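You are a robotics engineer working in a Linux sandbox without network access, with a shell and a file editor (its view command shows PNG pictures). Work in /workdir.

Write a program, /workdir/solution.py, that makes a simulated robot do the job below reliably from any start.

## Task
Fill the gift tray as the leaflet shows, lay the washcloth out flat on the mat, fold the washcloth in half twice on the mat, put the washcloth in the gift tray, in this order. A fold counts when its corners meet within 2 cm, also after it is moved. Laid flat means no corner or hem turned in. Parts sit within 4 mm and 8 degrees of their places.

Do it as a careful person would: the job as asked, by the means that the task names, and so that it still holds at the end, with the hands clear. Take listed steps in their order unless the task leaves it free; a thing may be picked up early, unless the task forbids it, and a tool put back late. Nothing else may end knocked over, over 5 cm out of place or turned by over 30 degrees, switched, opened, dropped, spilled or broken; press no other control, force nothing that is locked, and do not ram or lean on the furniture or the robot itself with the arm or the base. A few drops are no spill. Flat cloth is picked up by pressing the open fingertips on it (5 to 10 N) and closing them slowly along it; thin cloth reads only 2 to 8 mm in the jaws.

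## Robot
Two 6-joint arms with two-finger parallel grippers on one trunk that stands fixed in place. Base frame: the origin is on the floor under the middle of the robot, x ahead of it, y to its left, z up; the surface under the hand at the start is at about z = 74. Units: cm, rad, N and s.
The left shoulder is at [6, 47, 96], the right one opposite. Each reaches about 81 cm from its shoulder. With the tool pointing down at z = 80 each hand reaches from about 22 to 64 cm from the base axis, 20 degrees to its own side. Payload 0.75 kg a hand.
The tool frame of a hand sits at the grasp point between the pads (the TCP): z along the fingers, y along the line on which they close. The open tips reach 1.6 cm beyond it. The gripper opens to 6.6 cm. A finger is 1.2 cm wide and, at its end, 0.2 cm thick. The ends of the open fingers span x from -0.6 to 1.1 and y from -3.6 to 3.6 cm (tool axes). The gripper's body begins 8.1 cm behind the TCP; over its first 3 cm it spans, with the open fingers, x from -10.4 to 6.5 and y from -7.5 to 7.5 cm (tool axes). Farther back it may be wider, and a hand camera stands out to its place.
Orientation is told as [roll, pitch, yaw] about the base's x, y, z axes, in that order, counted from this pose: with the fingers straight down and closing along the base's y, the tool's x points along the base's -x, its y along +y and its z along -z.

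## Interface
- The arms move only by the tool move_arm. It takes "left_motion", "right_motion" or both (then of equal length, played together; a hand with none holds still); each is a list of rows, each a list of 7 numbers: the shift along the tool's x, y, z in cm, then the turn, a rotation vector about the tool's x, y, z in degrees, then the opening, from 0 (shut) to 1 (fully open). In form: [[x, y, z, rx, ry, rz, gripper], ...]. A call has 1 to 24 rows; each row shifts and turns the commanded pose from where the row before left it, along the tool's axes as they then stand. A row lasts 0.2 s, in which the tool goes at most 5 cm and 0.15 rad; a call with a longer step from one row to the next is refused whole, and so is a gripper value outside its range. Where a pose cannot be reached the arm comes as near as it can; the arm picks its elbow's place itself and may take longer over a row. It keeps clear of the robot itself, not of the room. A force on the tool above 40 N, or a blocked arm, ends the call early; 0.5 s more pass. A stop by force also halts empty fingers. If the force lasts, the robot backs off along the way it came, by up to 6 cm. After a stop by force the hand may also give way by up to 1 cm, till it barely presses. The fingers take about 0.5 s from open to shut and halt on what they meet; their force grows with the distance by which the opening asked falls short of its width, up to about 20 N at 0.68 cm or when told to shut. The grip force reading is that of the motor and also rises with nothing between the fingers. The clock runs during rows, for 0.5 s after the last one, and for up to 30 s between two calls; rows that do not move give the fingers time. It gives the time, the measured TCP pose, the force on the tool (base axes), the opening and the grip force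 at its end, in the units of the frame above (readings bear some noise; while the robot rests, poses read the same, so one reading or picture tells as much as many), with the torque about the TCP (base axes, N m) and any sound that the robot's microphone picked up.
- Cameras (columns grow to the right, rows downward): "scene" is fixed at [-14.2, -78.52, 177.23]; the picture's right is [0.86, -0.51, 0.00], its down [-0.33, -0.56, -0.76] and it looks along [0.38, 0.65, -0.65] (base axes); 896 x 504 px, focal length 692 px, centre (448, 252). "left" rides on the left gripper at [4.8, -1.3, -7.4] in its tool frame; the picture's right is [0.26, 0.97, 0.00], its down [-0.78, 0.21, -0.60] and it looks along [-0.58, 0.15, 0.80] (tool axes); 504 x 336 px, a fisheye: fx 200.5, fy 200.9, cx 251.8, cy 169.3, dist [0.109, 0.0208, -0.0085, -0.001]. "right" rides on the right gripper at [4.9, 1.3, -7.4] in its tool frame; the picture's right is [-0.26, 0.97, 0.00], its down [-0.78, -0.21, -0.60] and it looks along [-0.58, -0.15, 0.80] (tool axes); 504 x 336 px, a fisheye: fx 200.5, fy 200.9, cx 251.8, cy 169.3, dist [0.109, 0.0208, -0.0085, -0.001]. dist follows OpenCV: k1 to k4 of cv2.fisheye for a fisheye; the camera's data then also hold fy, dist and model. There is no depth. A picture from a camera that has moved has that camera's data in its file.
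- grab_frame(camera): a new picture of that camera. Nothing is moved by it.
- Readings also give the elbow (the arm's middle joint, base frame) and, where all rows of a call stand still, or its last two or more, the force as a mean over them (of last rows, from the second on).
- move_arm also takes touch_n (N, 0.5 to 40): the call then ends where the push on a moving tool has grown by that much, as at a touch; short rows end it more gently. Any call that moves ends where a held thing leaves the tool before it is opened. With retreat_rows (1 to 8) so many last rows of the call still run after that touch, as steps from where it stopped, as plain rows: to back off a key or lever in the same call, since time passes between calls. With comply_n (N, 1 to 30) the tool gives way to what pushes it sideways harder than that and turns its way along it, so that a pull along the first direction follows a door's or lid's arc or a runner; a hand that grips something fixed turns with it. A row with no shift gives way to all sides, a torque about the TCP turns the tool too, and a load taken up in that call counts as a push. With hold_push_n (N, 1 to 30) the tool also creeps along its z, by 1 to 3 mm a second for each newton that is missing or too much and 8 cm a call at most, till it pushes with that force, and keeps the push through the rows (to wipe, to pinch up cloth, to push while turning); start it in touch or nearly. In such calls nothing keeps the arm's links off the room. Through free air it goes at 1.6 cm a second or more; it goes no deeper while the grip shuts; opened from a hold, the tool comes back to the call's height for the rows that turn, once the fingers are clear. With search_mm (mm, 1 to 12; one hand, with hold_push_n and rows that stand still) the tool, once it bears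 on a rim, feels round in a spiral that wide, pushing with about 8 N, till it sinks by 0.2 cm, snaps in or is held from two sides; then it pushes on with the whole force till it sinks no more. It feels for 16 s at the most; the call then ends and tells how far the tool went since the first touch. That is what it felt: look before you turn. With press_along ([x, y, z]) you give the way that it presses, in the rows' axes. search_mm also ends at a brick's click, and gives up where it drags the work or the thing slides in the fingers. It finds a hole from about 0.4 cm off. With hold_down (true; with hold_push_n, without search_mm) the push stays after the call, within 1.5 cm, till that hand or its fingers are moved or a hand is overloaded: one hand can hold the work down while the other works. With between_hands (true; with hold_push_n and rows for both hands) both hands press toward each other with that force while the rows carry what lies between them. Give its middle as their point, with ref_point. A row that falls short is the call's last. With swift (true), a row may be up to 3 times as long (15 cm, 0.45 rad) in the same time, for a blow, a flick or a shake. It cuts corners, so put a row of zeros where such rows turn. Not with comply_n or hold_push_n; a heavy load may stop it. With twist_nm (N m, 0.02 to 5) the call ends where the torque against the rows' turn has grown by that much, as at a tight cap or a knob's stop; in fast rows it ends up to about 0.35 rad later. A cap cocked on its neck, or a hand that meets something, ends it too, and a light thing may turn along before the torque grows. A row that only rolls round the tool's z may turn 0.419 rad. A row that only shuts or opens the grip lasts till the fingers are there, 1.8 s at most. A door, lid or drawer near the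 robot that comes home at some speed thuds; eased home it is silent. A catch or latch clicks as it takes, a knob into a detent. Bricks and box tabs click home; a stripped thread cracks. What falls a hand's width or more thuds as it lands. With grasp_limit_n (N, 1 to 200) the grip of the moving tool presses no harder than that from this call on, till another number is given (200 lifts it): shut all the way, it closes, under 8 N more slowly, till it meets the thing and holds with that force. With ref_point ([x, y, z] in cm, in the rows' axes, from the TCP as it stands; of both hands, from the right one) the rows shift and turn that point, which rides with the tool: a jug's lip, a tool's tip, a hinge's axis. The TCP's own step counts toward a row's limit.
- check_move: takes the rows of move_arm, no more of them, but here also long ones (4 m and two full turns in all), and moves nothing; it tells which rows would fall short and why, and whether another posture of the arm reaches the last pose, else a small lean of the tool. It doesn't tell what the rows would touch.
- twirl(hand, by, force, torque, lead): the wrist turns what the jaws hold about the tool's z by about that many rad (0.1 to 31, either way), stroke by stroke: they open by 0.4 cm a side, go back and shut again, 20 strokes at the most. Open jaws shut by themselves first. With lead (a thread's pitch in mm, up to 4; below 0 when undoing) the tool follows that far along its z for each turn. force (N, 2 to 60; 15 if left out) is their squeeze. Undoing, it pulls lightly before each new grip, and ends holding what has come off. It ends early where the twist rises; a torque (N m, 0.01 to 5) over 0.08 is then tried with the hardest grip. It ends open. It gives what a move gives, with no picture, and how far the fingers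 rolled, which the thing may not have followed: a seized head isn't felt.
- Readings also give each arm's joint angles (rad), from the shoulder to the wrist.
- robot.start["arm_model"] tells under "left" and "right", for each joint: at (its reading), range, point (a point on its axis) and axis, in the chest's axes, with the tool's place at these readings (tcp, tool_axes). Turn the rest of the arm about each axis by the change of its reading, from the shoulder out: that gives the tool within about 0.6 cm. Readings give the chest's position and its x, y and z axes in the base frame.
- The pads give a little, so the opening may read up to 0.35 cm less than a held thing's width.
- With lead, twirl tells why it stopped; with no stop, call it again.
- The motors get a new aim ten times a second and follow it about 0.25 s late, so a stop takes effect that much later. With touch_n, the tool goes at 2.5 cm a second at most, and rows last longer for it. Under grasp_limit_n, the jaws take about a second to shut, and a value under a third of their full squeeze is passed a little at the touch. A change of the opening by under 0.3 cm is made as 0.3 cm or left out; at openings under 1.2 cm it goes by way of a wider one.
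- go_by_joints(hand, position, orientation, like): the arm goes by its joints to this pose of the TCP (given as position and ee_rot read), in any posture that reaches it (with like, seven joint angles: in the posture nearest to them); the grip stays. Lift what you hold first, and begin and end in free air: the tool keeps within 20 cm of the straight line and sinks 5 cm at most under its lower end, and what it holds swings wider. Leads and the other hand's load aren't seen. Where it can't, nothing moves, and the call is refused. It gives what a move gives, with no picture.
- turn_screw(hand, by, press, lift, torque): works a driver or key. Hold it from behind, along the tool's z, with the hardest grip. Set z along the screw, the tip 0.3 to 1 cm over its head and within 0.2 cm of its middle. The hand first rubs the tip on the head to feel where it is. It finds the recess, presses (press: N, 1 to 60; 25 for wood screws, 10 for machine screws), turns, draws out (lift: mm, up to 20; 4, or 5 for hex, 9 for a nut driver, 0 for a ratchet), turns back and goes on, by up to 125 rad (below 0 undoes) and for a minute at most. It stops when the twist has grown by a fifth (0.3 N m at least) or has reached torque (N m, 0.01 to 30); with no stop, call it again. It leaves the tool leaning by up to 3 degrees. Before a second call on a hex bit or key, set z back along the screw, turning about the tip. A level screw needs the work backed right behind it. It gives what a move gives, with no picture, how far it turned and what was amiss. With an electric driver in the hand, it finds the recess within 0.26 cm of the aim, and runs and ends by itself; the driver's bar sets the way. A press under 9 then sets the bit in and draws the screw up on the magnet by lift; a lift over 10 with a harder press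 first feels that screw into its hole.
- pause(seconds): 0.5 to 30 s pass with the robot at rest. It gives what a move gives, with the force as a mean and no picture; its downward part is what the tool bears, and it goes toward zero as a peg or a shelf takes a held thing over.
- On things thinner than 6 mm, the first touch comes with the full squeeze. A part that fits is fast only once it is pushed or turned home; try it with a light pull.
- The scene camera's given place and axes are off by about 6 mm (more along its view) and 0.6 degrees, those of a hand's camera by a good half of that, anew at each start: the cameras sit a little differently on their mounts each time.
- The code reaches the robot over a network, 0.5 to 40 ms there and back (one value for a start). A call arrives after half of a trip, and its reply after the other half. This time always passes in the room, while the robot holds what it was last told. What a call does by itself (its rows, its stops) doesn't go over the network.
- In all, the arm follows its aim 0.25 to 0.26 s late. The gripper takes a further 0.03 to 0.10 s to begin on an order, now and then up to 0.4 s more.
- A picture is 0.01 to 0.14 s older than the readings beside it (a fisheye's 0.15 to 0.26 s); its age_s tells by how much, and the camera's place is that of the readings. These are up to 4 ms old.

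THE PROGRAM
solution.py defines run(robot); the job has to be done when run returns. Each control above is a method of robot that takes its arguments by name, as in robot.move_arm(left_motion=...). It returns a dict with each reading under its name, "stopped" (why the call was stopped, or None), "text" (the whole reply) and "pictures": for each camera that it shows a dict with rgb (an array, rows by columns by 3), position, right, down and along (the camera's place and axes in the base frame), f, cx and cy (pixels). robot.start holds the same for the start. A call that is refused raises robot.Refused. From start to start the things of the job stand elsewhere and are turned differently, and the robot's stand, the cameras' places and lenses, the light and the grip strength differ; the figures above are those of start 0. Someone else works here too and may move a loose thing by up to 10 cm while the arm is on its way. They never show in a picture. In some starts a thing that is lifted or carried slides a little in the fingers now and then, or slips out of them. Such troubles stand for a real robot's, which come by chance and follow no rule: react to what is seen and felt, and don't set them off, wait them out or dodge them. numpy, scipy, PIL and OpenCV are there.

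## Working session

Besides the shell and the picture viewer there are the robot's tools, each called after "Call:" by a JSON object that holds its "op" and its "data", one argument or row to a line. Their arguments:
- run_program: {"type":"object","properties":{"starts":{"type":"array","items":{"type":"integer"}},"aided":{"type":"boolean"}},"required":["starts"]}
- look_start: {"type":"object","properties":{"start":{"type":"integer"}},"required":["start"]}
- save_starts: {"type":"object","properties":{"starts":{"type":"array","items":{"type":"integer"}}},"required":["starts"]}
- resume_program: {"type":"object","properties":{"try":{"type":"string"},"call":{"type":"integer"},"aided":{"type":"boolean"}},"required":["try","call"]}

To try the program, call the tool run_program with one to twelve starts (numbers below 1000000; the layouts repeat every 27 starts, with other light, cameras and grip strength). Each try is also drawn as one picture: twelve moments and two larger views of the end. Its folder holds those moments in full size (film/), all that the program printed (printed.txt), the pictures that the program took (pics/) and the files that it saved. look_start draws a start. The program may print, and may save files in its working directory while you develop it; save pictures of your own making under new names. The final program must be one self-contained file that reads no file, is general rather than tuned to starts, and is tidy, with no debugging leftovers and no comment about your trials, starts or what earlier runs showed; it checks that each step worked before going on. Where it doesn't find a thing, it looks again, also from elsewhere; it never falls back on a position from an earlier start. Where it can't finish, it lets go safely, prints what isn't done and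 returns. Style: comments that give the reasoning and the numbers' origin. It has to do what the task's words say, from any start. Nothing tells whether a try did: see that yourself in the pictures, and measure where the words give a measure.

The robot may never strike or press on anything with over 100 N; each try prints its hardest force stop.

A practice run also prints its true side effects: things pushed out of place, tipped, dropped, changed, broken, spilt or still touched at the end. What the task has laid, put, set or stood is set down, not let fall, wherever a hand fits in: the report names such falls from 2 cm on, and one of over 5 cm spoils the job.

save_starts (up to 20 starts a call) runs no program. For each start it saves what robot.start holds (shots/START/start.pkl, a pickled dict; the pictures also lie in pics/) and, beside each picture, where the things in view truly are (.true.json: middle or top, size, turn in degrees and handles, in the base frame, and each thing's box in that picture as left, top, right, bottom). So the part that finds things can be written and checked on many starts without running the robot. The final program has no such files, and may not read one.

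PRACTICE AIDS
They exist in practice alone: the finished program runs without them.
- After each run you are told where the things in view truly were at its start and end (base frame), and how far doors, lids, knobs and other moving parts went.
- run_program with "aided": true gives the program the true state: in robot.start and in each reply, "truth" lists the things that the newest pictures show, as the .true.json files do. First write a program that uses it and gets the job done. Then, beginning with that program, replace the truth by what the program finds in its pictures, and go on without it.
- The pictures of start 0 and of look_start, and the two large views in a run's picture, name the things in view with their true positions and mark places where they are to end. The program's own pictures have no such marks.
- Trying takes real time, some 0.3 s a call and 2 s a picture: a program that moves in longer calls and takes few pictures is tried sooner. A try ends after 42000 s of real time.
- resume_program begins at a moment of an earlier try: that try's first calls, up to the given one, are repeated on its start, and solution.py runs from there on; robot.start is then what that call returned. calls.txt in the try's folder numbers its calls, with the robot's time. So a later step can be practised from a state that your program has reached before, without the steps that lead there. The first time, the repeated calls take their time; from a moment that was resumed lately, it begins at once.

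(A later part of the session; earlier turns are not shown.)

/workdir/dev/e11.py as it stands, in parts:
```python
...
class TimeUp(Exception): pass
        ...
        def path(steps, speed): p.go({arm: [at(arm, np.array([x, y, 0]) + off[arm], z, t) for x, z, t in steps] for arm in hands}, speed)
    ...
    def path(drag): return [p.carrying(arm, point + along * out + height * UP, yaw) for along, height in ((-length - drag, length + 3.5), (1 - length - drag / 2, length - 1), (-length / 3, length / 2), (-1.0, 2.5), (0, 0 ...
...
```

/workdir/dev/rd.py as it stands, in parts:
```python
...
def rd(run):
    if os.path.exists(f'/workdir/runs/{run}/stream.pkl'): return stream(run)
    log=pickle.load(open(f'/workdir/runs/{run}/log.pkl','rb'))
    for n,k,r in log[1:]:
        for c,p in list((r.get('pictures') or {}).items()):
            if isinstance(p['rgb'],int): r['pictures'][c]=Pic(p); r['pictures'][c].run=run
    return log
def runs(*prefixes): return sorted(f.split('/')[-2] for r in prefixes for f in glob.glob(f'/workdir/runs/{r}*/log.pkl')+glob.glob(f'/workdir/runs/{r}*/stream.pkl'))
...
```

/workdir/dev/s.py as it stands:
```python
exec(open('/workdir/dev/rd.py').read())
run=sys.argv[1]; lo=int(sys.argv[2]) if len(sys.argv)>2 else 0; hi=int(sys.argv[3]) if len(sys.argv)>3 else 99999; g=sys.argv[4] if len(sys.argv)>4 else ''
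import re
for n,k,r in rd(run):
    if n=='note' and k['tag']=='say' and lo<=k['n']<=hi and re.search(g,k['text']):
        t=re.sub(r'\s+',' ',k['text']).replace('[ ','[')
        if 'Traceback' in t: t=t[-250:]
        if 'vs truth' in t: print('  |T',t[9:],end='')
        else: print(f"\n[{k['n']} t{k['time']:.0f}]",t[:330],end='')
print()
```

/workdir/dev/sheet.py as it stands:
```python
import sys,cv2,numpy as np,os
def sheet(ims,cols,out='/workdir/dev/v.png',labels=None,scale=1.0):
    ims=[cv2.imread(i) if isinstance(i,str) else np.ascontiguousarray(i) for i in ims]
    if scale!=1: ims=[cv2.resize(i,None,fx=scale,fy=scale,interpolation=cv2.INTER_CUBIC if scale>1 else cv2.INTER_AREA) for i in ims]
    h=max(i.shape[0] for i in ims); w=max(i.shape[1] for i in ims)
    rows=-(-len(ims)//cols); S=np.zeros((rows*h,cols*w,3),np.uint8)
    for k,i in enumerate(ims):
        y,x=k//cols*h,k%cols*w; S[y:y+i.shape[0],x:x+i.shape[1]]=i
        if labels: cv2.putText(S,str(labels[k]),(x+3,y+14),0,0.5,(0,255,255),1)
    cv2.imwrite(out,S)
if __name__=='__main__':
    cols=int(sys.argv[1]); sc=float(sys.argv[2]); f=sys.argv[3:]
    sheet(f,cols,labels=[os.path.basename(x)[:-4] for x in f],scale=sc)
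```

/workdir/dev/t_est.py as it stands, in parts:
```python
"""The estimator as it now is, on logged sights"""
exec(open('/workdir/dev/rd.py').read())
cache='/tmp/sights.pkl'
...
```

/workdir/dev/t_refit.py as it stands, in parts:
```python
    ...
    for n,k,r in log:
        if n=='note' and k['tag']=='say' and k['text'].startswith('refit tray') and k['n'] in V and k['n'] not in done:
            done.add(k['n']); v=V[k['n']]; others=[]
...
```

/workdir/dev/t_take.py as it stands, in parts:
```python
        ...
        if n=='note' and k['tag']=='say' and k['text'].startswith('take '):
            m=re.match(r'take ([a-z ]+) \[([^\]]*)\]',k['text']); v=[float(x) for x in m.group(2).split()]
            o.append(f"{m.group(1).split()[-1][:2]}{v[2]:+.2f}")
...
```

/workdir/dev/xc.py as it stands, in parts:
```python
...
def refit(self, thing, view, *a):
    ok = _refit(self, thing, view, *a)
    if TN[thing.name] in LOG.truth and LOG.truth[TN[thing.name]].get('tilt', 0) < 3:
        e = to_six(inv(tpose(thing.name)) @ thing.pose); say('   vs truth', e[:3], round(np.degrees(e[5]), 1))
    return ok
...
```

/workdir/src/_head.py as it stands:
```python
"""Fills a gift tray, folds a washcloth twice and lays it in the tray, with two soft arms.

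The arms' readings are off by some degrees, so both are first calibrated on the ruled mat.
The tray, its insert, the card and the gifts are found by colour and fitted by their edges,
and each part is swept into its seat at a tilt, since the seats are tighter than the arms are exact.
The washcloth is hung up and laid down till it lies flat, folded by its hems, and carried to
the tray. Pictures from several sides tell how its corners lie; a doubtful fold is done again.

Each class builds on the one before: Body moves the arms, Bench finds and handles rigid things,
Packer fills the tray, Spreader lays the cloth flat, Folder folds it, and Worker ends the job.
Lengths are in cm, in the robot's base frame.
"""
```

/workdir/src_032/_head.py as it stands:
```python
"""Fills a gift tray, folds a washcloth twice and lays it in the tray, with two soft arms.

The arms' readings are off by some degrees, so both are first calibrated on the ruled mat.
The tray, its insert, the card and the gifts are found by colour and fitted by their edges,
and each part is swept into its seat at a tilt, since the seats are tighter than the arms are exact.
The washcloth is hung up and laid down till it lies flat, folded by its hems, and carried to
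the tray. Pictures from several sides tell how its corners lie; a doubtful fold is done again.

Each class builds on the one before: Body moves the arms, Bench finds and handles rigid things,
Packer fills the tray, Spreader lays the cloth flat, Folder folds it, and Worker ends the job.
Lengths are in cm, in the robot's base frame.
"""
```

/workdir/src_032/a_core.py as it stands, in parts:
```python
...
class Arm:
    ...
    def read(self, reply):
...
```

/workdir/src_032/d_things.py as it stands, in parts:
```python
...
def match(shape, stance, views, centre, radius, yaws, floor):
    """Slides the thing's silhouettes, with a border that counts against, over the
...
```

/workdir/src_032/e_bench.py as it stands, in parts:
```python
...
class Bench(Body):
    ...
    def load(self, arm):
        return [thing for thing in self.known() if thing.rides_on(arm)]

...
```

```bash
cd /workdir; cat > dev/t_c1.py <<'EOF'
exec(open('/workdir/dev/rd.py').read())
import re
for run in runs('029','030','031','032'):
    try: log=rd(run)
    except Exception as e: print(run,'ERR'); continue
    says=[re.sub(r'\s+',' ',k['text']).replace('[ ','[') for n,k,r in log if n=='note' and k['tag']=='say' and 'vs truth' not in k['text']]
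    held=None; i=0; out=[]
    for i,t in enumerate(says):
        m=re.match(r'refit (.*) held',t)
        if m: held=m.group(1)
        if t.startswith('way '):
            # host refit before
            j=i-1
            while j>0 and not (says[j].startswith('refit') and 'held' not in says[j]): j-=1
            sh,c=says[j].split(']')[-1].split()
            k=i+1
            while k<len(says) and says[k].startswith('sweep'): k+=1
            last=says[k-1]
            try:
                a,b=re.findall(r'\[([^\]]*)\]',last)[:2]; a=np.array(a.split(),float); b=np.array(b.split(),float)
            except Exception: continue
            nxt=says[k] if k<len(says) else ''
            ok='held' not in nxt
            least={'insert':0.3}.get(held,0.55)
            blind=float(sh)<least or int(c)<20
            if blind or not ok: out.append(f"{held}{' BLIND' if blind else ''}({sh},{c}) aim{a[2]:.1f} z{b[2]:.2f} xy{b[0]:.1f},{b[1]:.1f} {'ok' if ok else 'FAIL'}")
    print(run,' | '.join(out))
EOF
python3 dev/t_c1.py | cut -c1-420
```

```text
029_start409 lip balm(0.75,80) aim-2.0 z-1.12 xy0.7,0.1 FAIL
029_start412 
029_start414 
029_start417 card(0.68,173) aim-1.1 z-0.48 xy0.5,-0.4 FAIL
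029_start420 
029_start422 
029_start423 insert(0.69,103) aim-2.3 z-1.43 xy0.1,0.6 FAIL
029_start425 
029_start431 
030_start433 
030_start434 
030_start445 
031_start460 
031_start461 
031_start464 
031_start467 
031_start469 insert(0.88,127) aim-2.3 z-1.04 xy-0.3,0.4 FAIL
031_start483 insert(0.92,172) aim-2.3 z-0.98 xy-0.2,0.3 FAIL | insert(0.94,180) aim-2.3 z-1.00 xy-0.2,0.7 FAIL
032_start489 insert(0.91,154) aim-2.3 z-0.93 xy-0.1,0.8 FAIL
032_start492 
032_start497 
032_start500 insert(0.93,170) aim-2.3 z-1.03 xy-0.3,0.8 FAIL | lip balm(0.66,75) aim-2.0 z-1.06 xy1.1,0.2 FAIL | lip balm BLIND(0.22,25) aim0.4 z1.22 xy0.9,-0.7 FAIL | lip balm BLIND(0.2,23) aim-2.0 z-1.43 xy1.8,0.5 ok
032_start505 insert(0.7,128) aim-2.3 z-1.10 xy0.7,0.6 FAIL
032_start507 
032_start509 
032_start510 insert(0.85,115) aim-2.3 z-1.26 xy-0.3,0.7 FAIL | bottle(0.74,122) aim-1.1 z-0.29 xy1.4,-0.1 FAIL
032_start511 
```

```bash
cd /workdir; for r in 031_start469 032_start489 032_start500 032_start510; do echo == $r; python3 - <<EOF
exec(open('/workdir/dev/rd.py').read())
import re
log=rd('$r')
says=[(k['n'],re.sub(r'\s+',' ',k['text']).replace('[ ','[')) for n,k,r in log if n=='note' and k['tag']=='say' and 'vs truth' not in k['text']]
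on=False
for n,t in says:
    if t.startswith('refit insert held'): on=True
    if t.startswith('seated insert'): break
    if on and (t.startswith(('way','sweep','refit insert held','refit tray'))): print(n,t[:110])
EOF
done
```

```text
== 031_start469
120 refit insert held [0.08 -0.08 -0.03 0.24 -0.24 0.44] 0.84 268
143 refit insert held [0. 0.01 -0.03 -0.71 0.08 -0.06] 0.87 296
143 refit tray [-0. 0.01 0. -0. -0. -0.02] 0.88 127
145 way [-1. 1. 0.]
146 sweep [0.28 -0.28 -0.01] [0.15 -0.36 0.02 -4.76 -2.77 0.14] [-0.7 -0.2 3.7]
147 sweep [0.28 0.5 -0.23] [0.47 0.17 -0.26 -4.75 -2.97 -0.05] [-5.2 -2.8 1.9]
148 sweep [0.28 0.7 -0.54] [0.53 0.22 -0.42 -4.74 -3.02 -0.27] [-3.2 -3. 1.6]
149 sweep [-0.5 0.32 -0.67] [-0.29 0.26 -0.67 -0.14 -3.06 -0.01] [4.3 0.6 -2.1]
150 sweep [-0.75 0.57 -1.07] [-0.26 0.25 -0.9 -0. -3.57 -0.19] [1.9 -1.3 4.6]
151 sweep [-0.26 0.25 -1.2 ] [-0.39 0.33 -0.97 -0.21 -0.01 0.21] [-5.8 0.1 4.5]
152 sweep [-0.39 0.33 -2.3 ] [-0.26 0.41 -1.04 0.08 -0.29 0.23] [-8.7 -1.4 22.7]
155 refit insert held [0.25 -0.04 0.12 -0.84 -5.88 -0.55] 0.91 308
158 refit insert held [-0.06 0.03 -0.47 0.51 1.33 0.21] 0.9 305
187 refit insert held [-0.08 0.01 0.03 -0.75 0.74 -0.19] 0.8 260
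187 refit tray [-0.02 0.02 0. -0. 0. -0.01] 0.91 167
189 way [-1. 1. 0.]
190 sweep [0.28 -0.28 -0.01] [0.38 -0.29 -0. -4.6 -2.83 -0.11] [-3. -1. 1.3]
191 sweep [-0.5 -0.28 -0.25] [-0.01 -0.33 -0.08 -4.43 -3.74 0.06] [6. 0.7 0. ]
192 sweep [-0.9 -0.28 -0.33] [-0.27 -0.4 -0.17 -4.42 -3.56 -0.04] [5.1 -0.6 -0.8]
193 sweep [-1.1 -0.28 -0.48] [-0.82 -0.31 -0.2 -4.54 -0.54 0.13] [-3.1 0.1 4.9]
194 sweep [-0.92 0.5 -0.45] [-0.82 -0.11 -0.51 -5.04 0.01 -0.28] [-6. -4.1 2.7]
195 sweep [-0.92 0.9 -0.7 ] [-0.66 0.21 -0.67 -5.04 -0.12 -0.28] [-4.2 -3.4 3.1]
196 sweep [-0.92 1.15 -0.78] [-0.66 0.51 -0.92 -5.14 -0.01 -0.23] [-2.2 -2.2 0.6]
197 sweep [-0.66 0.51 -1.22] [-0.7 0.76 -1.29 -0.18 -0.03 0.16] [4.2 2.3 -2.2]
198 sweep [-0.7 0.76 -2.3 ] [-0.5 0.74 -1.9 0.47 -0.27 0.22] [-1.1 1.2 9.5]
== 032_start489
90 refit insert held [0.05 0.1 0. 0.02 0.03 -0.17] 0.85 286
111 refit insert held [-0.06 -0.06 -0.06 -0.14 0.01 -0.04] 0.82 259
111 refit tray [-0.03 0.02 0. 0. 0. 0.01] 0.91 154
114 way [1. 1. 0.]
115 sweep [-0.28 -0.28 -0.01] [-0.25 -0.5 0.08 -4.92 2.93 0.31] [-3.6 -0.1 2.4]
116 sweep [-0.28 0.5 -0.17] [-0.65 0.15 0.02 -4.54 3.26 -0. ] [-4.7 2.8 3.2]
117 sweep [-0.28 0.7 -0.54] [-0.66 0.24 -0.38 -4.65 3.26 0.16] [-4.2 2.9 4.1]
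118 sweep [0.5 0.34 -0.63] [0.18 0.37 -0.63 0.17 3.53 0.05] [2.8 -1. -4. ]
119 sweep [0.75 0.59 -1.07] [0.28 0.52 -0.78 0.25 3.7 0.07] [1.5 1.8 3.5]
120 sweep [0.28 0.52 -1.1 ] [0.19 0.63 -0.92 0.07 0.54 -0.38] [-4.9 1.1 5.1]
121 sweep [0.19 0.63 -2.3 ] [-0.12 0.77 -0.93 0.31 0.75 -0.23] [-12.8 -0.8 24.8]
124 refit insert held [-0.23 -0. 0.04 -0.16 5.33 0.04] 0.78 247
127 refit insert held [0.08 -0. -0.62 -0.01 0.53 -0.1 ] 0.81 256
158 refit insert held [0.04 -0.06 -0.01 -0.02 0.27 -0.13] 0.81 257
158 refit tray [-0.02 0.02 0. -0. 0. 0.02] 0.92 158
160 way [1. 1. 0.]
161 sweep [-0.28 -0.28 -0.01] [-0.44 -0.17 0.1 -4.5 3.33 -0.01] [0.5 0.2 2.5]
162 sweep [0.5 -0.28 -0.15] [0.19 -0.22 -0.03 -4.28 3.4 -0.09] [3.1 2.1 -3.1]
163 sweep [0.7 -0.28 -0.48] [0.74 -0.17 -0.38 -4.36 0.17 -0.24] [-4.5 -0.7 2. ]
164 sweep [0.84 0.5 -0.63] [0.65 -0.03 -0.57 -4.89 -0.06 0.17] [-4.7 2.5 3.1]
165 sweep [0.84 0.9 -0.7 ] [0.66 0.63 -0.69 -4.67 0.12 -0.35] [-2.5 2.6 0.9]
166 sweep [0.84 1.15 -0.78] [0.63 0.73 -0.85 -4.69 0.09 -0.06] [-3.1 2.7 -1.2]
167 sweep [0.63 0.73 -1.15] [0.68 1.04 -1.18 0.11 -0.09 -0.02] [2.7 -2.6 -4.2]
168 sweep [0.68 1.04 -2.3 ] [0.45 1.03 -1.85 0.39 0.47 0.12] [-2.2 -1.3 10.5]
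== 032_start500
61 refit insert held [-0.07 -0.13 -0.03 -0.47 0.16 0.11] 0.81 255
83 refit insert held [0.02 0.02 -0.01 -0.09 -0.12 -0.2 ] 0.85 282
83 refit tray [0.03 -0.02 0. -0. 0. -0.06] 0.93 170
85 way [-1. 1. 0.]
86 sweep [0.28 -0.28 -0.01] [0.39 -0.27 0.07 -4.26 -3.01 -0.27] [-0.2 0.6 0.9]
87 sweep [0.28 0.5 -0.18] [0.45 -0.02 -0.1 -4.66 -3.01 -0.44] [-2.3 -3.5 0.6]
88 sweep [0.28 0.9 -0.35] [0.58 0.3 -0.26 -4.66 -3.11 -0.5 ] [-3.9 -4. 2.9]
89 sweep [0.28 1.1 -0.54] [0.6 0.48 -0.46 -4.68 -2.92 -0.66] [-3.5 -4. 2.3]
90 sweep [-0.5 0.58 -0.7 ] [-0.31 0.69 -0.7 0.33 -3.05 -0.33] [4.2 1.3 -3. ]
91 sweep [-0.75 0.83 -1.07] [-0.41 0.66 -0.91 0.33 -3.34 -0.47] [1.7 -0.9 1.5]
92 sweep [-0.41 0.66 -1.21] [-0.41 0.77 -0.97 0.13 -0.19 -0.02] [-4.9 -1.1 4. ]
93 sweep [-0.41 0.77 -2.3 ] [-0.35 0.77 -1.03 0.12 -0.19 -0.02] [-11.9 -4.4 24.7]
96 refit insert held [0.21 -0.03 0.07 -0.58 -5.28 -0.16] 0.81 269
99 refit insert held [0.03 0.01 0.04 0.07 -0.44 0.16] 0.86 284
148 refit insert held [0. 0.01 -0.02 -0.21 -0.47 -0.05] 0.84 282
148 refit tray [0.04 -0.02 -0. 0. -0. -0.04] 0.89 160
150 way [-1. 1. 0.]
151 sweep [0.28 -0.28 -0.01] [0.39 -0.21 0.1 -4.33 -2.89 -0.08] [-0.8 1.4 1.4]
152 sweep [-0.5 -0.28 -0.15] [-0.03 -0.35 -0.05 -4.6 -3.21 0.03] [3.8 0.6 -2.4]
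153 sweep [-0.9 -0.28 -0.3 ] [-0.28 -0.36 -0.04 -4.29 -3.59 0.16] [4.7 0.6 0.4]
154 sweep [-1.1 -0.28 -0.48] [-0.79 -0.14 -0.3 -4.41 -0.62 0.12] [-2.3 -1.2 1.3]
155 sweep [-0.89 0.5 -0.55] [-0.64 0.12 -0.5 -4.87 0.11 -0.08] [-3.1 -2. 1.2]
156 sweep [-0.89 0.9 -0.7 ] [-0.53 0.55 -0.73 -4.76 0.11 0.2 ] [-2.2 -4.5 0. ]
157 sweep [-0.89 1.15 -0.78] [-0.62 0.69 -0.73 -4.76 0.12 0.2 ] [-0.8 -3.3 -0.1]
158 sweep [-0.62 0.69 -1.1 ] [-0.48 0.84 -1.2 0.05 -0.08 0.11] [2.1 2.7 -3.1]
159 sweep [-0.48 0.84 -2.3 ] [-0.41 0.81 -1.97 0.1 0.13 0.13] [-3.7 0.4 10.5]
== 032_start510
78 refit insert held [0.04 -0.1 -0. 0.1 0.05 0.12] 0.89 263
124 refit insert held [0.05 0.02 -0.03 -0.44 0.05 0.04] 0.89 298
124 refit tray [-0.01 -0.01 0. -0. 0. 0.03] 0.85 115
126 way [-1. 1. 0.]
127 sweep [0.28 -0.28 -0.01] [0.27 -0.24 0.06 -4.36 -3. -0.08] [1. 1.5 0.4]
128 sweep [0.28 0.5 -0.19] [0.25 -0.03 -0.02 -4.79 -3.01 -0.31] [1.3 -1.4 2. ]
129 sweep [0.28 0.9 -0.27] [0.29 0.19 -0.18 -4.78 -2.94 -0.42] [-2.7 -3.7 1.5]
130 sweep [0.28 1.1 -0.54] [0.38 0.36 -0.42 -4.72 -3.03 -0.72] [-1.8 -3.9 1.3]
131 sweep [-0.5 0.46 -0.67] [-0.44 0.65 -0.69 0.15 -3.09 0.3 ] [3.3 2.4 -2.7]
132 sweep [-0.75 0.71 -1.07] [-0.51 0.62 -0.82 0.03 -3.25 0.06] [3.8 2.3 -1.8]
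133 sweep [-0.51 0.62 -1.12] [-0.62 0.67 -0.96 -0.25 0.15 -0.29] [-4.5 -3. 3.9]
134 sweep [-0.62 0.67 -2.3 ] [-0.33 0.66 -1.26 -0.08 -0.66 -0.27] [-3.1 -1.2 16.9]
137 refit insert held [0.18 -0. 0.37 -0.12 -6.42 0.08] 0.84 283
140 refit insert held [0.01 0.02 0.02 0.33 -0.15 0.03] 0.83 278
168 refit insert held [-0.02 0.03 -0.48 -0.14 1. 0.1 ] 0.87 290
168 refit tray [0.07 0.02 0. -0. 0. -0.02] 0.92 167
170 way [-1. 1. 0.]
171 sweep [0.28 -0.28 -0.01] [0.05 -0.31 -0.11 -4.58 -2.37 0.12] [0.1 -1.2 0. ]
172 sweep [-0.5 -0.28 -0.36] [-0.35 -0.19 -0.24 -4.62 -3.11 0.18] [5.3 2. -2.2]
173 sweep [-0.7 -0.28 -0.48] [-0.83 -0.17 -0.34 -4.47 -0.04 0.31] [-2.9 -0.3 1. ]
174 sweep [-0.93 0.5 -0.59] [-0.8 -0.12 -0.47 -4.72 -0.05 -0.26] [2.7 -1.7 2.4]
175 sweep [-0.93 0.9 -0.7 ] [-0.91 0.42 -0.72 -4.71 0.06 0.14] [1.1 -2.3 0.2]
176 sweep [-0.93 1.15 -0.78] [-0.92 0.44 -0.76 -4.71 0.06 0.13] [3.2 -1.3 1.1]
177 sweep [-0.92 0.44 -1.1 ] [-1.05 0.79 -1.25 -0.14 0.3 0.33] [-0.5 0.6 -0.5]
178 sweep [-1.05 0.79 -2.3 ] [-0.93 0.74 -1.94 0. 0.01 0.19] [-1.9 0.4 9.2]
```

```bash
cd /workdir; cat > dev/t_c2.py <<'EOF'
exec(open('/workdir/dev/rd.py').read())
import re,collections
tot=collections.defaultdict(list)
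for run in runs('02','03'):
    try: log=rd(run)
    except Exception as e: continue
    says=[re.sub(r'\s+',' ',k['text']).replace('[ ','[') for n,k,r in log if n=='note' and k['tag']=='say' and 'vs truth' not in k['text']]
    held=None; n=0
    for i,t in enumerate(says):
        m=re.match(r'refit (.*) held',t)
        if m: held=m.group(1)
        if t.startswith('way ') and held=='insert':
            k=i+1
            while k<len(says) and says[k].startswith('sweep'): k+=1
            try:
                rows=[[np.array(x.split(),float) for x in re.findall(r'\[([^\]]*)\]',s)[:2]] for s in says[i+1:k]]
                first='Y' if abs(rows[1][0][1]-rows[0][0][1])>0.3 else 'X'
            except Exception: continue
            se=[s for s in says[k:k+4] if s.startswith('seated insert')]
            z=float(re.findall(r'\[([^\]]*)\]',se[0])[0].split()[2]) if se else None
            tot[run[:3],first].append(f"{n}:{'ok' if z is not None and z<0.45 else 'F%.1f'%rows[-1][1][2]}"); n+=1
for k,v in sorted(tot.items()): print(k,' '.join(v))
EOF
python3 dev/t_c2.py
```

```text
('027', 'Y') 0:ok 0:F-1.4 1:F-1.3 2:F-1.4 0:ok 0:ok 0:ok 0:ok 0:ok 0:ok 0:F-0.7
('028', 'X') 0:F-0.8 0:F-0.2 2:ok 0:ok 0:ok 0:F-1.3 2:ok 0:ok 0:ok 0:ok 0:ok
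('028', 'Y') 1:ok 1:F-1.4 1:F-1.4
('029', 'X') 1:F-1.4 1:ok
('029', 'Y') 0:ok 0:ok 0:ok 0:ok 0:ok 0:ok 0:ok 2:ok 0:ok 0:ok
('030', 'Y') 0:F-1.4
('031', 'X') 1:ok 1:ok 1:F-1.0
('031', 'Y') 0:ok 0:ok 0:F-1.8 0:ok 0:F-1.0 0:F-1.0 2:ok
('032', 'X') 1:ok 1:ok 1:ok 1:ok 1:ok
('032', 'Y') 0:F-0.9 0:ok 0:ok 0:F-1.0 0:F-1.1 0:F-1.8 0:F-1.3 0:ok
```

```bash
cd /workdir; cat dev/t_b1.py; ls -t dev | head -30 | tr '\n' ' '
```

```text
import sys; sys.path.insert(0,'/workdir/dev')
from rd import *
D={489:(19,[34.6,-39.1],[[38.0,-30.3,76.6],[36.9,-31.5,74.7],[37.6,-30.0,74.8],[38.3,-29.6,75.3]]),
492:(-159,[47.5,-45],[[43.0,-53.6,75.3],[43.3,-53.6,74.8],[44.6,-53.4,76.4],[42.6,-53.9,75.9]]),
497:(-162,[46.7,-53.5],[[42.6,-61.6,75.2],[42.7,-62.9,75.9],[43.8,-62.4,76.6],[43.6,-61.9,74.8]]),
509:(-143,[45.2,-27.6],[[36.4,-25.7,74.8],[35.6,-25.8,77.1],[34.7,-26.1,75.4],[36.1,-26.6,75.3]]),
510:(-54,[50.1,-36.9],[[47.8,-45.6,77.3],[48.5,-46.9,76.2],[48.3,-46.5,75.2],[47.7,-45.4,74.8]]),
511:(33,[38,-47.8],[[40.6,-38.6,75.2],[39.9,-38.9,74.8],[39.4,-38.8,76.6],[39.9,-37.7,75.5]])}
for s,(b,m,C) in D.items():
    C=np.array(C); way=heading(b); out=heading(b+90); out=out*np.sign(out[:2]@(C[:,:2].mean(0)-m))
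    X=np.c_[C@way,C@out,C[:,2]-74.5]; X[:,:2]-=X[:,:2].max(0); o=np.argsort(X[:,2]); print(s,o,X[o].round(1).tolist(),cdist(X[:,:2],X[:,:2]).max().round(2))
```

```bash
cd /workdir; cat dev/t_gap.py; echo ------; cat dev/t_est.py | head -70
```

```text
"""Longest waits between calls"""
exec(open('/workdir/dev/rd.py').read())
for run in runs(*sys.argv[1:]):
    log=rd(run); t=0; c=0; out=[]; last=''; tot=0
    for n,k,r in log[1:]:
        if n=='note':
            if k['tag']=='say': last=k['text'][:22]
            if k['tag']=='state': last=k['name']
            continue
        c+=1
        if 'time' in r:
            rows=max([len(k.get(h+'_motion') or []) for h in('left','right')]); own=rows*0.2+0.5 if n=='move_arm' else k.get('seconds',0)
            d=r['time']-t-own; t=r['time']; tot+=d
            if d>7: out.append(f"{c}:{d:.0f}({last})")
    print(run,round(t),'waits',round(tot),*out)
------
"""The estimator as it now is, on logged sights"""
exec(open('/workdir/dev/rd.py').read())
cache='/tmp/sights.pkl'
def gap(C): return cdist(C[:,:2],C[:,:2]).max()
if not os.path.exists(cache):
    D=[]
    for run in runs('029','031'):
        log=rd(run); S={}; v=None
        for n,k,r in log:
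            if n!='note' or k['tag']!='state': continue
            if k['name']=='hreleased': S={}; cur=None; fresh=True
            if k['name']=='inspect' and 'sights' in k:
                S[k['stage']]=k['sights']; P=(k['C'][k['order']][[1,2,3,0]]-k['point'])@k['axes']
            if k['name']=='judge':
                st=max(k['stages']); o=None
                if st==2 and fresh: cur=dict(run=run,S=dict(S),base=k.get('base'),gap=gap(k['C']),P=P,old=k['odds']); D.append(cur); fresh=False
                if st==3 and cur and 'S3' not in cur: cur.update(S3=dict(S),gap3=gap(k['C']),P3=P,old3=k['odds'])
            if k['name']=='cdone' and cur and 'after' not in cur: cur.update(after=gap(k['C']),variant=k['variant'])
    pickle.dump(D,open(cache,'wb'))
D=pickle.load(open(cache,'rb'))
def run_one(S,base):
    L=Layers(np.random.default_rng(0)); L.sights={s:S[s] for s in S if s<2}; L.sift(); o1=L.odds()
    L.sights[2]=S[2]; L.base=base-(0.1,0)
    L.sift(); o=L.odds(); C=L.corners(L.luck)[2]; g=norm(C[:,:,None,:2]-C[:,None,:,:2]).max((1,2)); out=[o1,o,g.mean(),g.std()]
    if 3 in S: L.sights[3]=S[3][:3]; L.sift(); out.append(L.odds())
    return out,C.mean(0)
if __name__=='__main__':
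  for d in sorted(D,key=lambda d:d['gap']):
    if d['base'] is None: continue
    o,C=run_one(d.get('S3',d['S']),d['base']); P=d['P']; e=(C-C.mean(0))[:,:2]-(P-P.mean(0))[:,:2]
    print(d['run'][1:3]+d['run'][-3:],f"gap {d['gap']:.2f} after {d.get('after',0):.2f} {d.get('variant','-')} old {d['old']:.2f} now",np.array(o),'err',e.ravel().round(1),flush=True)
```

```bash
cd /workdir; cat dev/final.py; python3 - <<'EOF'
exec(open('/workdir/dev/rd.py').read())
import collections
log=rd('032_start489')
print(collections.Counter((k['tag'],k.get('name')) for n,k,r in log if n=='note'))
for n,k,r in log:
    if n=='note' and k['tag'] not in('say','view'): print(k.keys()); break
EOF
```

```text
"""final.py [talk]: builds solution.py from src, without the hooks or (talk) with them printing"""
import glob,re,sys,ast
src=open('/workdir/src/_head.py').read()+''.join(open(f).read() for f in sorted(glob.glob('/workdir/src/[a-z]_*.py')))
if sys.argv[1:]==['talk']:
    src+='''

import pickle, traceback, resource
np.set_printoptions(precision=2, suppress=True, linewidth=200)
class Logged:
    def __init__(s, robot):
        s.r, s.start, s.Refused, s.n, s.time, s.f = robot, robot.start, robot.Refused, 0, 0, open("stream.pkl", "wb"); s.put(("start", {}, dict(robot.start)))
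    def put(s, e): pickle.dump(e, s.f); s.f.flush()
    def note(s, tag, **k): s.put(("note", dict(tag=tag, n=s.n, time=s.time, **k), {}))
    def __getattr__(s, name):
        def g(**k):
            r = getattr(s.r, name)(**k); s.n += 1; s.time = r.get("time", s.time)
            s.put((name, k, dict(r, pictures={c: dict(p, rgb=f"{s.n:03d}_{c}") for c, p in (r.get("pictures") or {}).items()})))
            if r.get("stopped"): say("STOP", r["stopped"][:90])
            return r
        return g
LOG = None
def say(*a): LOG and LOG.note("say", text=" ".join(map(str, a)))
_look, _run, _report, _calibrate = Body.look, run, Body.report, calibrate
def look(self, arm):
    v = _look(self, arm)
    LOG and LOG.note("view", arm=arm.name, q=v.q, errors=arm.errors.copy(), mounts=list(arm.mounts), width=arm.width, camera=v.camera, tool=v.tool, colour=self.table_colour[arm.name], things={t.name: t.pose for t in self.known()})
    return v
def calibrate(p):
    mat, views = _calibrate(p); LOG and LOG.note("cal", mat=mat, errors={a.name: a.errors for a in p.arms}, mounts={a.name: a.mounts for a in p.arms})
    return mat, views
def report(self, reason): _report(self, reason); say("LOST", reason if isinstance(reason, Lost) else traceback.format_exc())
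Body.look, Body.report = look, report
def traced(name):
    f = getattr(Worker, name)
    def g(self):
        try: f(self)
        except Exception: say("FAILED", traceback.format_exc()); raise
        say("DONE", name); print(name, round(self.time))
    setattr(Worker, name, g)
for name in ("take_stock", "fill_tray", "do_cloth", "check_gifts", "stand_clear"): traced(name)
def run(robot):
    global LOG
    LOG = Logged(robot); _run(LOG); print("rss", resource.getrusage(resource.RUSAGE_SELF).ru_maxrss // 1024)
def stage(self, tag, arm=None, **k): say("stage", tag, *[f"{a.name[0]} {tips_of(a.tool)} w{a.width}" for a in self.arms if a.opening < 1], *[f"{n} {v}" for n, v in k.items()])
Folder.stage = stage
Folder.hem_stage = lambda self, tag, corners=None: say("hem", tag, *[c.point[:2] for c in (corners or {}).values()])
_sift = Layers.sift
def sift(self):
    _sift(self); stages = self.corners(self.luck); LOG and LOG.note("sift", sights=self.sights, base=self.base, luck=self.luck)
    say("guess", *[(s, len(self.sights[s]), stages[s].mean(0).round(1).tolist()) for s in self.sights if s >= max(self.sights) - (max(self.sights) == 1)], "misfit", np.median(self.misfit(self.luck)).round())
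Layers.sift = sift
'''
else:
    src=re.sub(r'\n    def (hem_)?stage\(self, \*a, \*\*k\):\n        pass\n','',src)
    src=re.sub(r'(?m)^ *(say|self\.stage|self\.hem_stage)\(.*\)\n','',src)
    assert 'say(' not in src and 'stage(' not in src
ast.parse(src); open('/workdir/solution.py','w').write(src); print(len(src.splitlines()),'lines; longest',max(map(len,src.splitlines())))
Counter({('say', None): 244, ('view', None): 157, ('sift', None): 5, ('cal', None): 1})
dict_keys(['tag', 'n', 'time', 'mat', 'errors', 'mounts'])
```

```bash
cd /workdir; python3 - <<'EOF'
exec(open('/workdir/dev/rd.py').read())
import pickle
if os.path.exists('/tmp/sights.pkl'):
    D=pickle.load(open('/tmp/sights.pkl','rb'))
    for d in D:
        P=d['P'][:,:2]-d['P'][:,:2].mean(0)
        s=f"{d['run']} {d.get('variant','-')} gap {d['gap']:.2f} "+' '.join(f"({a:4.1f},{b:4.1f})" for a,b in P)
        if 'P3' in d:
            P=d['P3'][:,:2]-d['P3'][:,:2].mean(0); s+=f" | {d['gap3']:.2f} "+' '.join(f"({a:4.1f},{b:4.1f})" for a,b in P)
        print(s)
EOF
```

```text
029_start409 real gap 2.91 ( 0.8,-0.3) ( 1.3,-0.1) (-0.4, 0.7) (-1.6,-0.2) | 3.40 ( 1.0,-0.9) ( 1.2,-0.4) (-0.4, 0.4) (-1.8, 0.9)
029_start412 real gap 2.62 (-0.4, 0.1) ( 1.1,-1.2) ( 0.0, 0.5) (-0.8, 0.6) | 2.79 (-0.2,-1.5) ( 1.0,-0.3) ( 0.3, 0.7) (-1.2, 1.1)
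029_start414 real gap 3.89 (-0.2,-0.3) (-0.0, 1.1) ( 0.7, 1.5) (-0.4,-2.2) | 3.30 ( 0.3,-1.0) (-0.0, 1.2) ( 0.5, 1.4) (-0.8,-1.6)
029_start420 real gap 3.62 (-1.7,-1.3) ( 0.9,-0.4) ( 1.0, 1.0) (-0.2, 0.7) | 2.25 (-0.4,-0.3) ( 0.7,-0.9) ( 0.7, 0.6) (-1.0, 0.5)
029_start422 real gap 2.90 ( 0.1, 0.8) ( 0.7, 0.9) ( 0.4,-0.3) (-1.1,-1.4)
029_start422 real gap 2.28 (-0.9, 0.7) (-0.4, 0.3) ( 1.2,-0.2) ( 0.1,-0.8) | 3.19 (-1.7, 0.2) (-0.6, 0.2) ( 1.5,-0.1) ( 0.8,-0.3)
029_start425 real gap 13.65 ( 2.9, 0.9) ( 4.3, 1.7) (-1.0, 4.4) (-6.2,-7.0)
029_start431 real gap 3.42 (-0.6,-2.1) (-0.1, 1.1) ( 0.3, 1.2) ( 0.4,-0.3) | 2.90 (-0.6,-1.6) (-0.6, 1.3) ( 0.5, 1.1) ( 0.8,-0.8)
031_start460 F gap 2.04 (-0.8,-0.1) (-0.3,-0.2) ( 1.1, 0.4) ( 0.1,-0.1) | 2.09 (-0.8,-0.3) (-0.2,-0.7) ( 1.1, 0.5) (-0.2, 0.5)
031_start460 N gap 1.90 (-0.7, 0.1) (-0.3,-0.2) ( 1.2, 0.3) (-0.1,-0.2) | 2.21 (-0.8,-0.4) (-0.6,-0.4) ( 1.2, 0.5) ( 0.1, 0.4)
031_start460 F gap 1.80 (-0.8, 0.2) (-0.2,-0.2) ( 1.0, 0.4) ( 0.0,-0.4)
031_start461 N gap 2.26 (-0.2, 0.5) ( 0.9,-0.4) (-0.6, 1.0) (-0.1,-1.2)
031_start464 F gap 1.84 (-0.1,-0.2) ( 0.4,-0.3) ( 0.6, 0.9) (-0.8,-0.3)
031_start464 N gap 1.94 (-0.9, 0.5) (-0.1,-0.3) ( 1.0, 0.7) ( 0.1,-0.8)
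031_start467 - gap 1.43 (-0.1, 0.1) ( 0.3,-0.0) ( 0.5, 0.3) (-0.7,-0.4)
031_start467 - gap 1.65 (-0.2, 0.1) ( 0.3,-0.1) ( 0.7, 0.3) (-0.8,-0.3)
031_start467 - gap 1.25 (-0.4, 0.3) (-0.1, 0.2) ( 0.8, 0.1) (-0.3,-0.5)
031_start469 F gap 1.51 ( 0.4, 0.2) (-0.7,-0.1) ( 0.8,-0.0) (-0.5,-0.1) | 1.68 ( 0.4,-0.3) (-0.6, 0.1) ( 0.9, 0.2) (-0.7,-0.0)
031_start469 N gap 1.49 (-0.4,-0.1) ( 0.1,-0.8) ( 0.6, 0.6) (-0.3, 0.3) | 1.79 (-0.3,-0.2) (-0.2,-0.8) ( 1.0, 0.5) (-0.4, 0.5)
031_start483 N gap 1.66 (-0.7, 0.4) ( 0.3, 0.0) ( 0.6, 0.5) (-0.1,-1.0)
031_start483 F gap 1.60 (-0.4,-0.1) ( 0.2,-0.6) ( 0.4, 1.0) (-0.2,-0.3)
031_start483 N gap 1.50 (-0.1, 0.5) ( 0.3, 0.2) ( 0.4, 0.2) (-0.5,-0.9)
```

```bash
cd /workdir; for r in 489 492 497 509 510 511; do echo == $r; python3 dev/s.py 032_start$r 0 3000 'guess|odds|cshut|lifted|LOST the wash' | grep -v '^$' | tail -14 | cut -c1-210; done
```

```text
== 489
[461 t622] odds 0.795
[469 t634] stage lifted r [35.34 -16.45 78.62] w0.56
[501 t684] guess (2, 5, [[-1.2, -0.5, 0.3], [-0.7, -0.7, 0.8], [-0.1, -0.2, 0.9], [-1.1, -1.3, 2.7]]) misfit 22.0
[501 t684] odds 0.585
[501 t684] LOST the washcloth's corners are only 58% likely to meet
[586 t809] stage lifted l [30.27 12.95 78.61] w0.26 r [29.81 -11.37 78.79] w0.26
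[628 t874] guess (1, 3, [[-0.3, -0.0, 0.2], [-0.0, -0.3, 1.8]]) (0, 3, [[-0.0, -1.4, 0.8], [-0.6, -0.0, 2.0]]) misfit 37.0
[628 t874] odds 0.495
[636 t885] stage lifted r [33.34 -14.94 78.79] w0.65
[667 t932] guess (2, 5, [[-0.8, -0.1, 0.3], [-0.5, -0.4, 0.8], [-0.0, -0.0, 1.7], [-0.9, -0.7, 2.8]]) misfit 44.0
[667 t932] odds 0.945
[678 t948] stage cshut r [30.13 7.5 74.94] w1.24
[710 t996] guess (3, 3, [[-0.7, -0.3, 0.3], [-0.4, -0.5, 0.7], [-0.0, -0.1, 1.4], [-0.9, -0.5, 2.7]]) misfit 46.0
[710 t996] odds 0.98
== 492
[405 t529] stage lifted l [29.17 10.96 78.75] w0.26 r [30.31 -13.38 78.74] w0.23
[447 t593] guess (1, 3, [[-0.1, -0.0, 0.4], [-0.1, -0.2, 1.5]]) (0, 3, [[-0.0, -0.8, 0.4], [-0.5, 0.0, 1.8]]) misfit 5.0
[447 t593] odds 0.745
[455 t605] stage lifted r [34.53 -14.27 78.69] w0.56
[487 t656] guess (2, 5, [[-0.6, -0.1, 0.3], [-0.7, -0.3, 0.8], [-0.0, -0.1, 1.3], [-1.2, -0.7, 2.4]]) misfit 17.0
[487 t656] odds 0.965
[499 t675] stage cshut r [31.39 8.44 74.93] w1.42
[531 t727] guess (3, 3, [[-0.7, -0.4, 0.3], [-0.8, -0.5, 0.8], [-0.0, -0.0, 1.7], [-1.2, -0.6, 2.7]]) misfit 19.0
[531 t727] odds 0.965
== 497
[416 t553] stage lifted r [33.28 -21.01 78.62] w0.56
[447 t598] guess (2, 5, [[-1.6, -0.0, 0.3], [-0.9, -0.6, 0.9], [-0.1, -0.6, 1.3], [-1.5, -1.0, 2.1]]) misfit 12.0
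[447 t598] odds 0.575
[447 t598] LOST the washcloth's corners are only 57% likely to meet
[598 t811] stage lifted l [29.65 3.8 78.6 ] w0.25 r [30.05 -21.07 78.74] w0.25
[639 t874] guess (1, 3, [[-0.7, -0.0, 0.4], [0.0, -0.8, 1.1]]) (0, 3, [[0.0, -0.8, 0.4], [-1.0, -0.0, 1.1]]) misfit 7.0
[639 t874] odds 0.79
[648 t888] stage lifted r [34.02 -21.04 78.56] w0.59
[679 t933] guess (2, 5, [[-0.7, -0.0, 0.3], [-0.1, -0.7, 0.8], [-0.2, -0.4, 1.8], [-0.9, -0.6, 2.6]]) misfit 13.0
[679 t933] odds 0.965
[691 t952] stage cshut r [29.91 0.91 75.24] w1.09
[703 t968] stage cshut r [30.16 1.95 74.93] w1.26
[735 t1022] guess (3, 3, [[-0.8, -0.9, 0.5], [-0.1, -0.6, 0.9], [-0.1, -0.2, 1.3], [-0.9, -0.5, 2.7]]) misfit 17.0
[735 t1022] odds 0.98
== 509
[696 t1115] stage lifted l [30.02 18.52 78.7 ] w0.27 r [31.44 -6.08 78.82] w0.25
[737 t1178] guess (1, 3, [[-0.5, -0.3, 0.7], [-0.0, -0.2, 1.6]]) (0, 3, [[0.0, -1.0, 0.3], [-0.8, -0.0, 1.3]]) misfit 32.0
[737 t1178] odds 0.735
[746 t1191] stage lifted l [33.19 19.79 78.68] w0.65
[777 t1235] guess (2, 5, [[-0.9, -0.5, 0.3], [-0.4, -0.3, 0.7], [-0.0, -0.0, 1.3], [-0.9, -0.8, 2.6]]) misfit 38.0
[777 t1235] odds 0.87
[787 t1250] stage cshut r [29.21 -2.3 75.13] w1.23
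[818 t1295] guess (3, 3, [[-0.8, -0.8, 0.3], [-0.3, -0.5, 0.8], [-0.1, -0.1, 1.4], [-0.9, -0.6, 2.7]]) misfit 41.0
[818 t1295] odds 0.915
== 510
[1099 t1587] odds 0.905
[1108 t1599] stage lifted l [39.35 18.63 78.61] w0.62
[1139 t1643] guess (2, 5, [[-0.8, -0.2, 0.3], [-0.4, -0.5, 0.8], [-0.0, -0.1, 1.6], [-1.3, -0.2, 2.1]]) misfit 16.0
[1139 t1643] odds 0.855
[1149 t1658] stage cshut r [36.73 -2.83 74.89] w1.55
[1174 t1698] LOST the washcloth does not lie in its place
[1457 t2106] stage lifted l [34.13 18.82 78.86] w0.26 r [33.3 -5.41 78.76] w0.29
[1499 t2168] guess (1, 3, [[-0.4, -0.0, 0.3], [-0.0, -0.4, 1.3]]) (0, 3, [[0.0, -0.6, 0.3], [-0.9, -0.0, 1.1]]) misfit 8.0
[1499 t2168] odds 0.875
[1508 t2184] stage lifted l [39.58 18.25 78.7 ] w0.77
[1539 t2229] guess (2, 5, [[-0.7, -0.0, 0.3], [-0.4, -0.3, 0.8], [-0.0, -0.2, 1.8], [-1.1, -0.4, 2.4]]) misfit 14.0
[1539 t2229] odds 0.985
[1548 t2242] stage cshut r [36.91 -3.25 75.09] w1.31
[1570 t2279] LOST the washcloth does not lie in its place
== 511
[370 t496] stage lifted l [28.78 2.6 78.61] w0.25 r [29.33 -22.21 78.65] w0.25
[411 t559] guess (1, 3, [[-0.6, -0.0, 0.3], [0.0, -0.6, 1.2]]) (0, 3, [[0.0, -0.8, 0.4], [-0.5, 0.0, 1.4]]) misfit 7.0
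[411 t559] odds 0.685
[420 t572] stage lifted r [32.8 -21.3 78.63] w0.71
[451 t616] guess (2, 5, [[-0.7, -0.0, 0.3], [-0.2, -0.5, 0.8], [-0.0, -0.1, 1.7], [-1.3, -0.8, 2.0]]) misfit 14.0
[451 t616] odds 0.865
[464 t638] stage cshut r [29.41 1.14 75.31] w1.21
[500 t692] guess (3, 3, [[-0.9, -0.9, 0.4], [-0.3, -0.6, 0.9], [-0.1, -0.1, 1.2], [-1.4, -0.8, 2.8]]) misfit 15.0
[500 t692] odds 0.75
```

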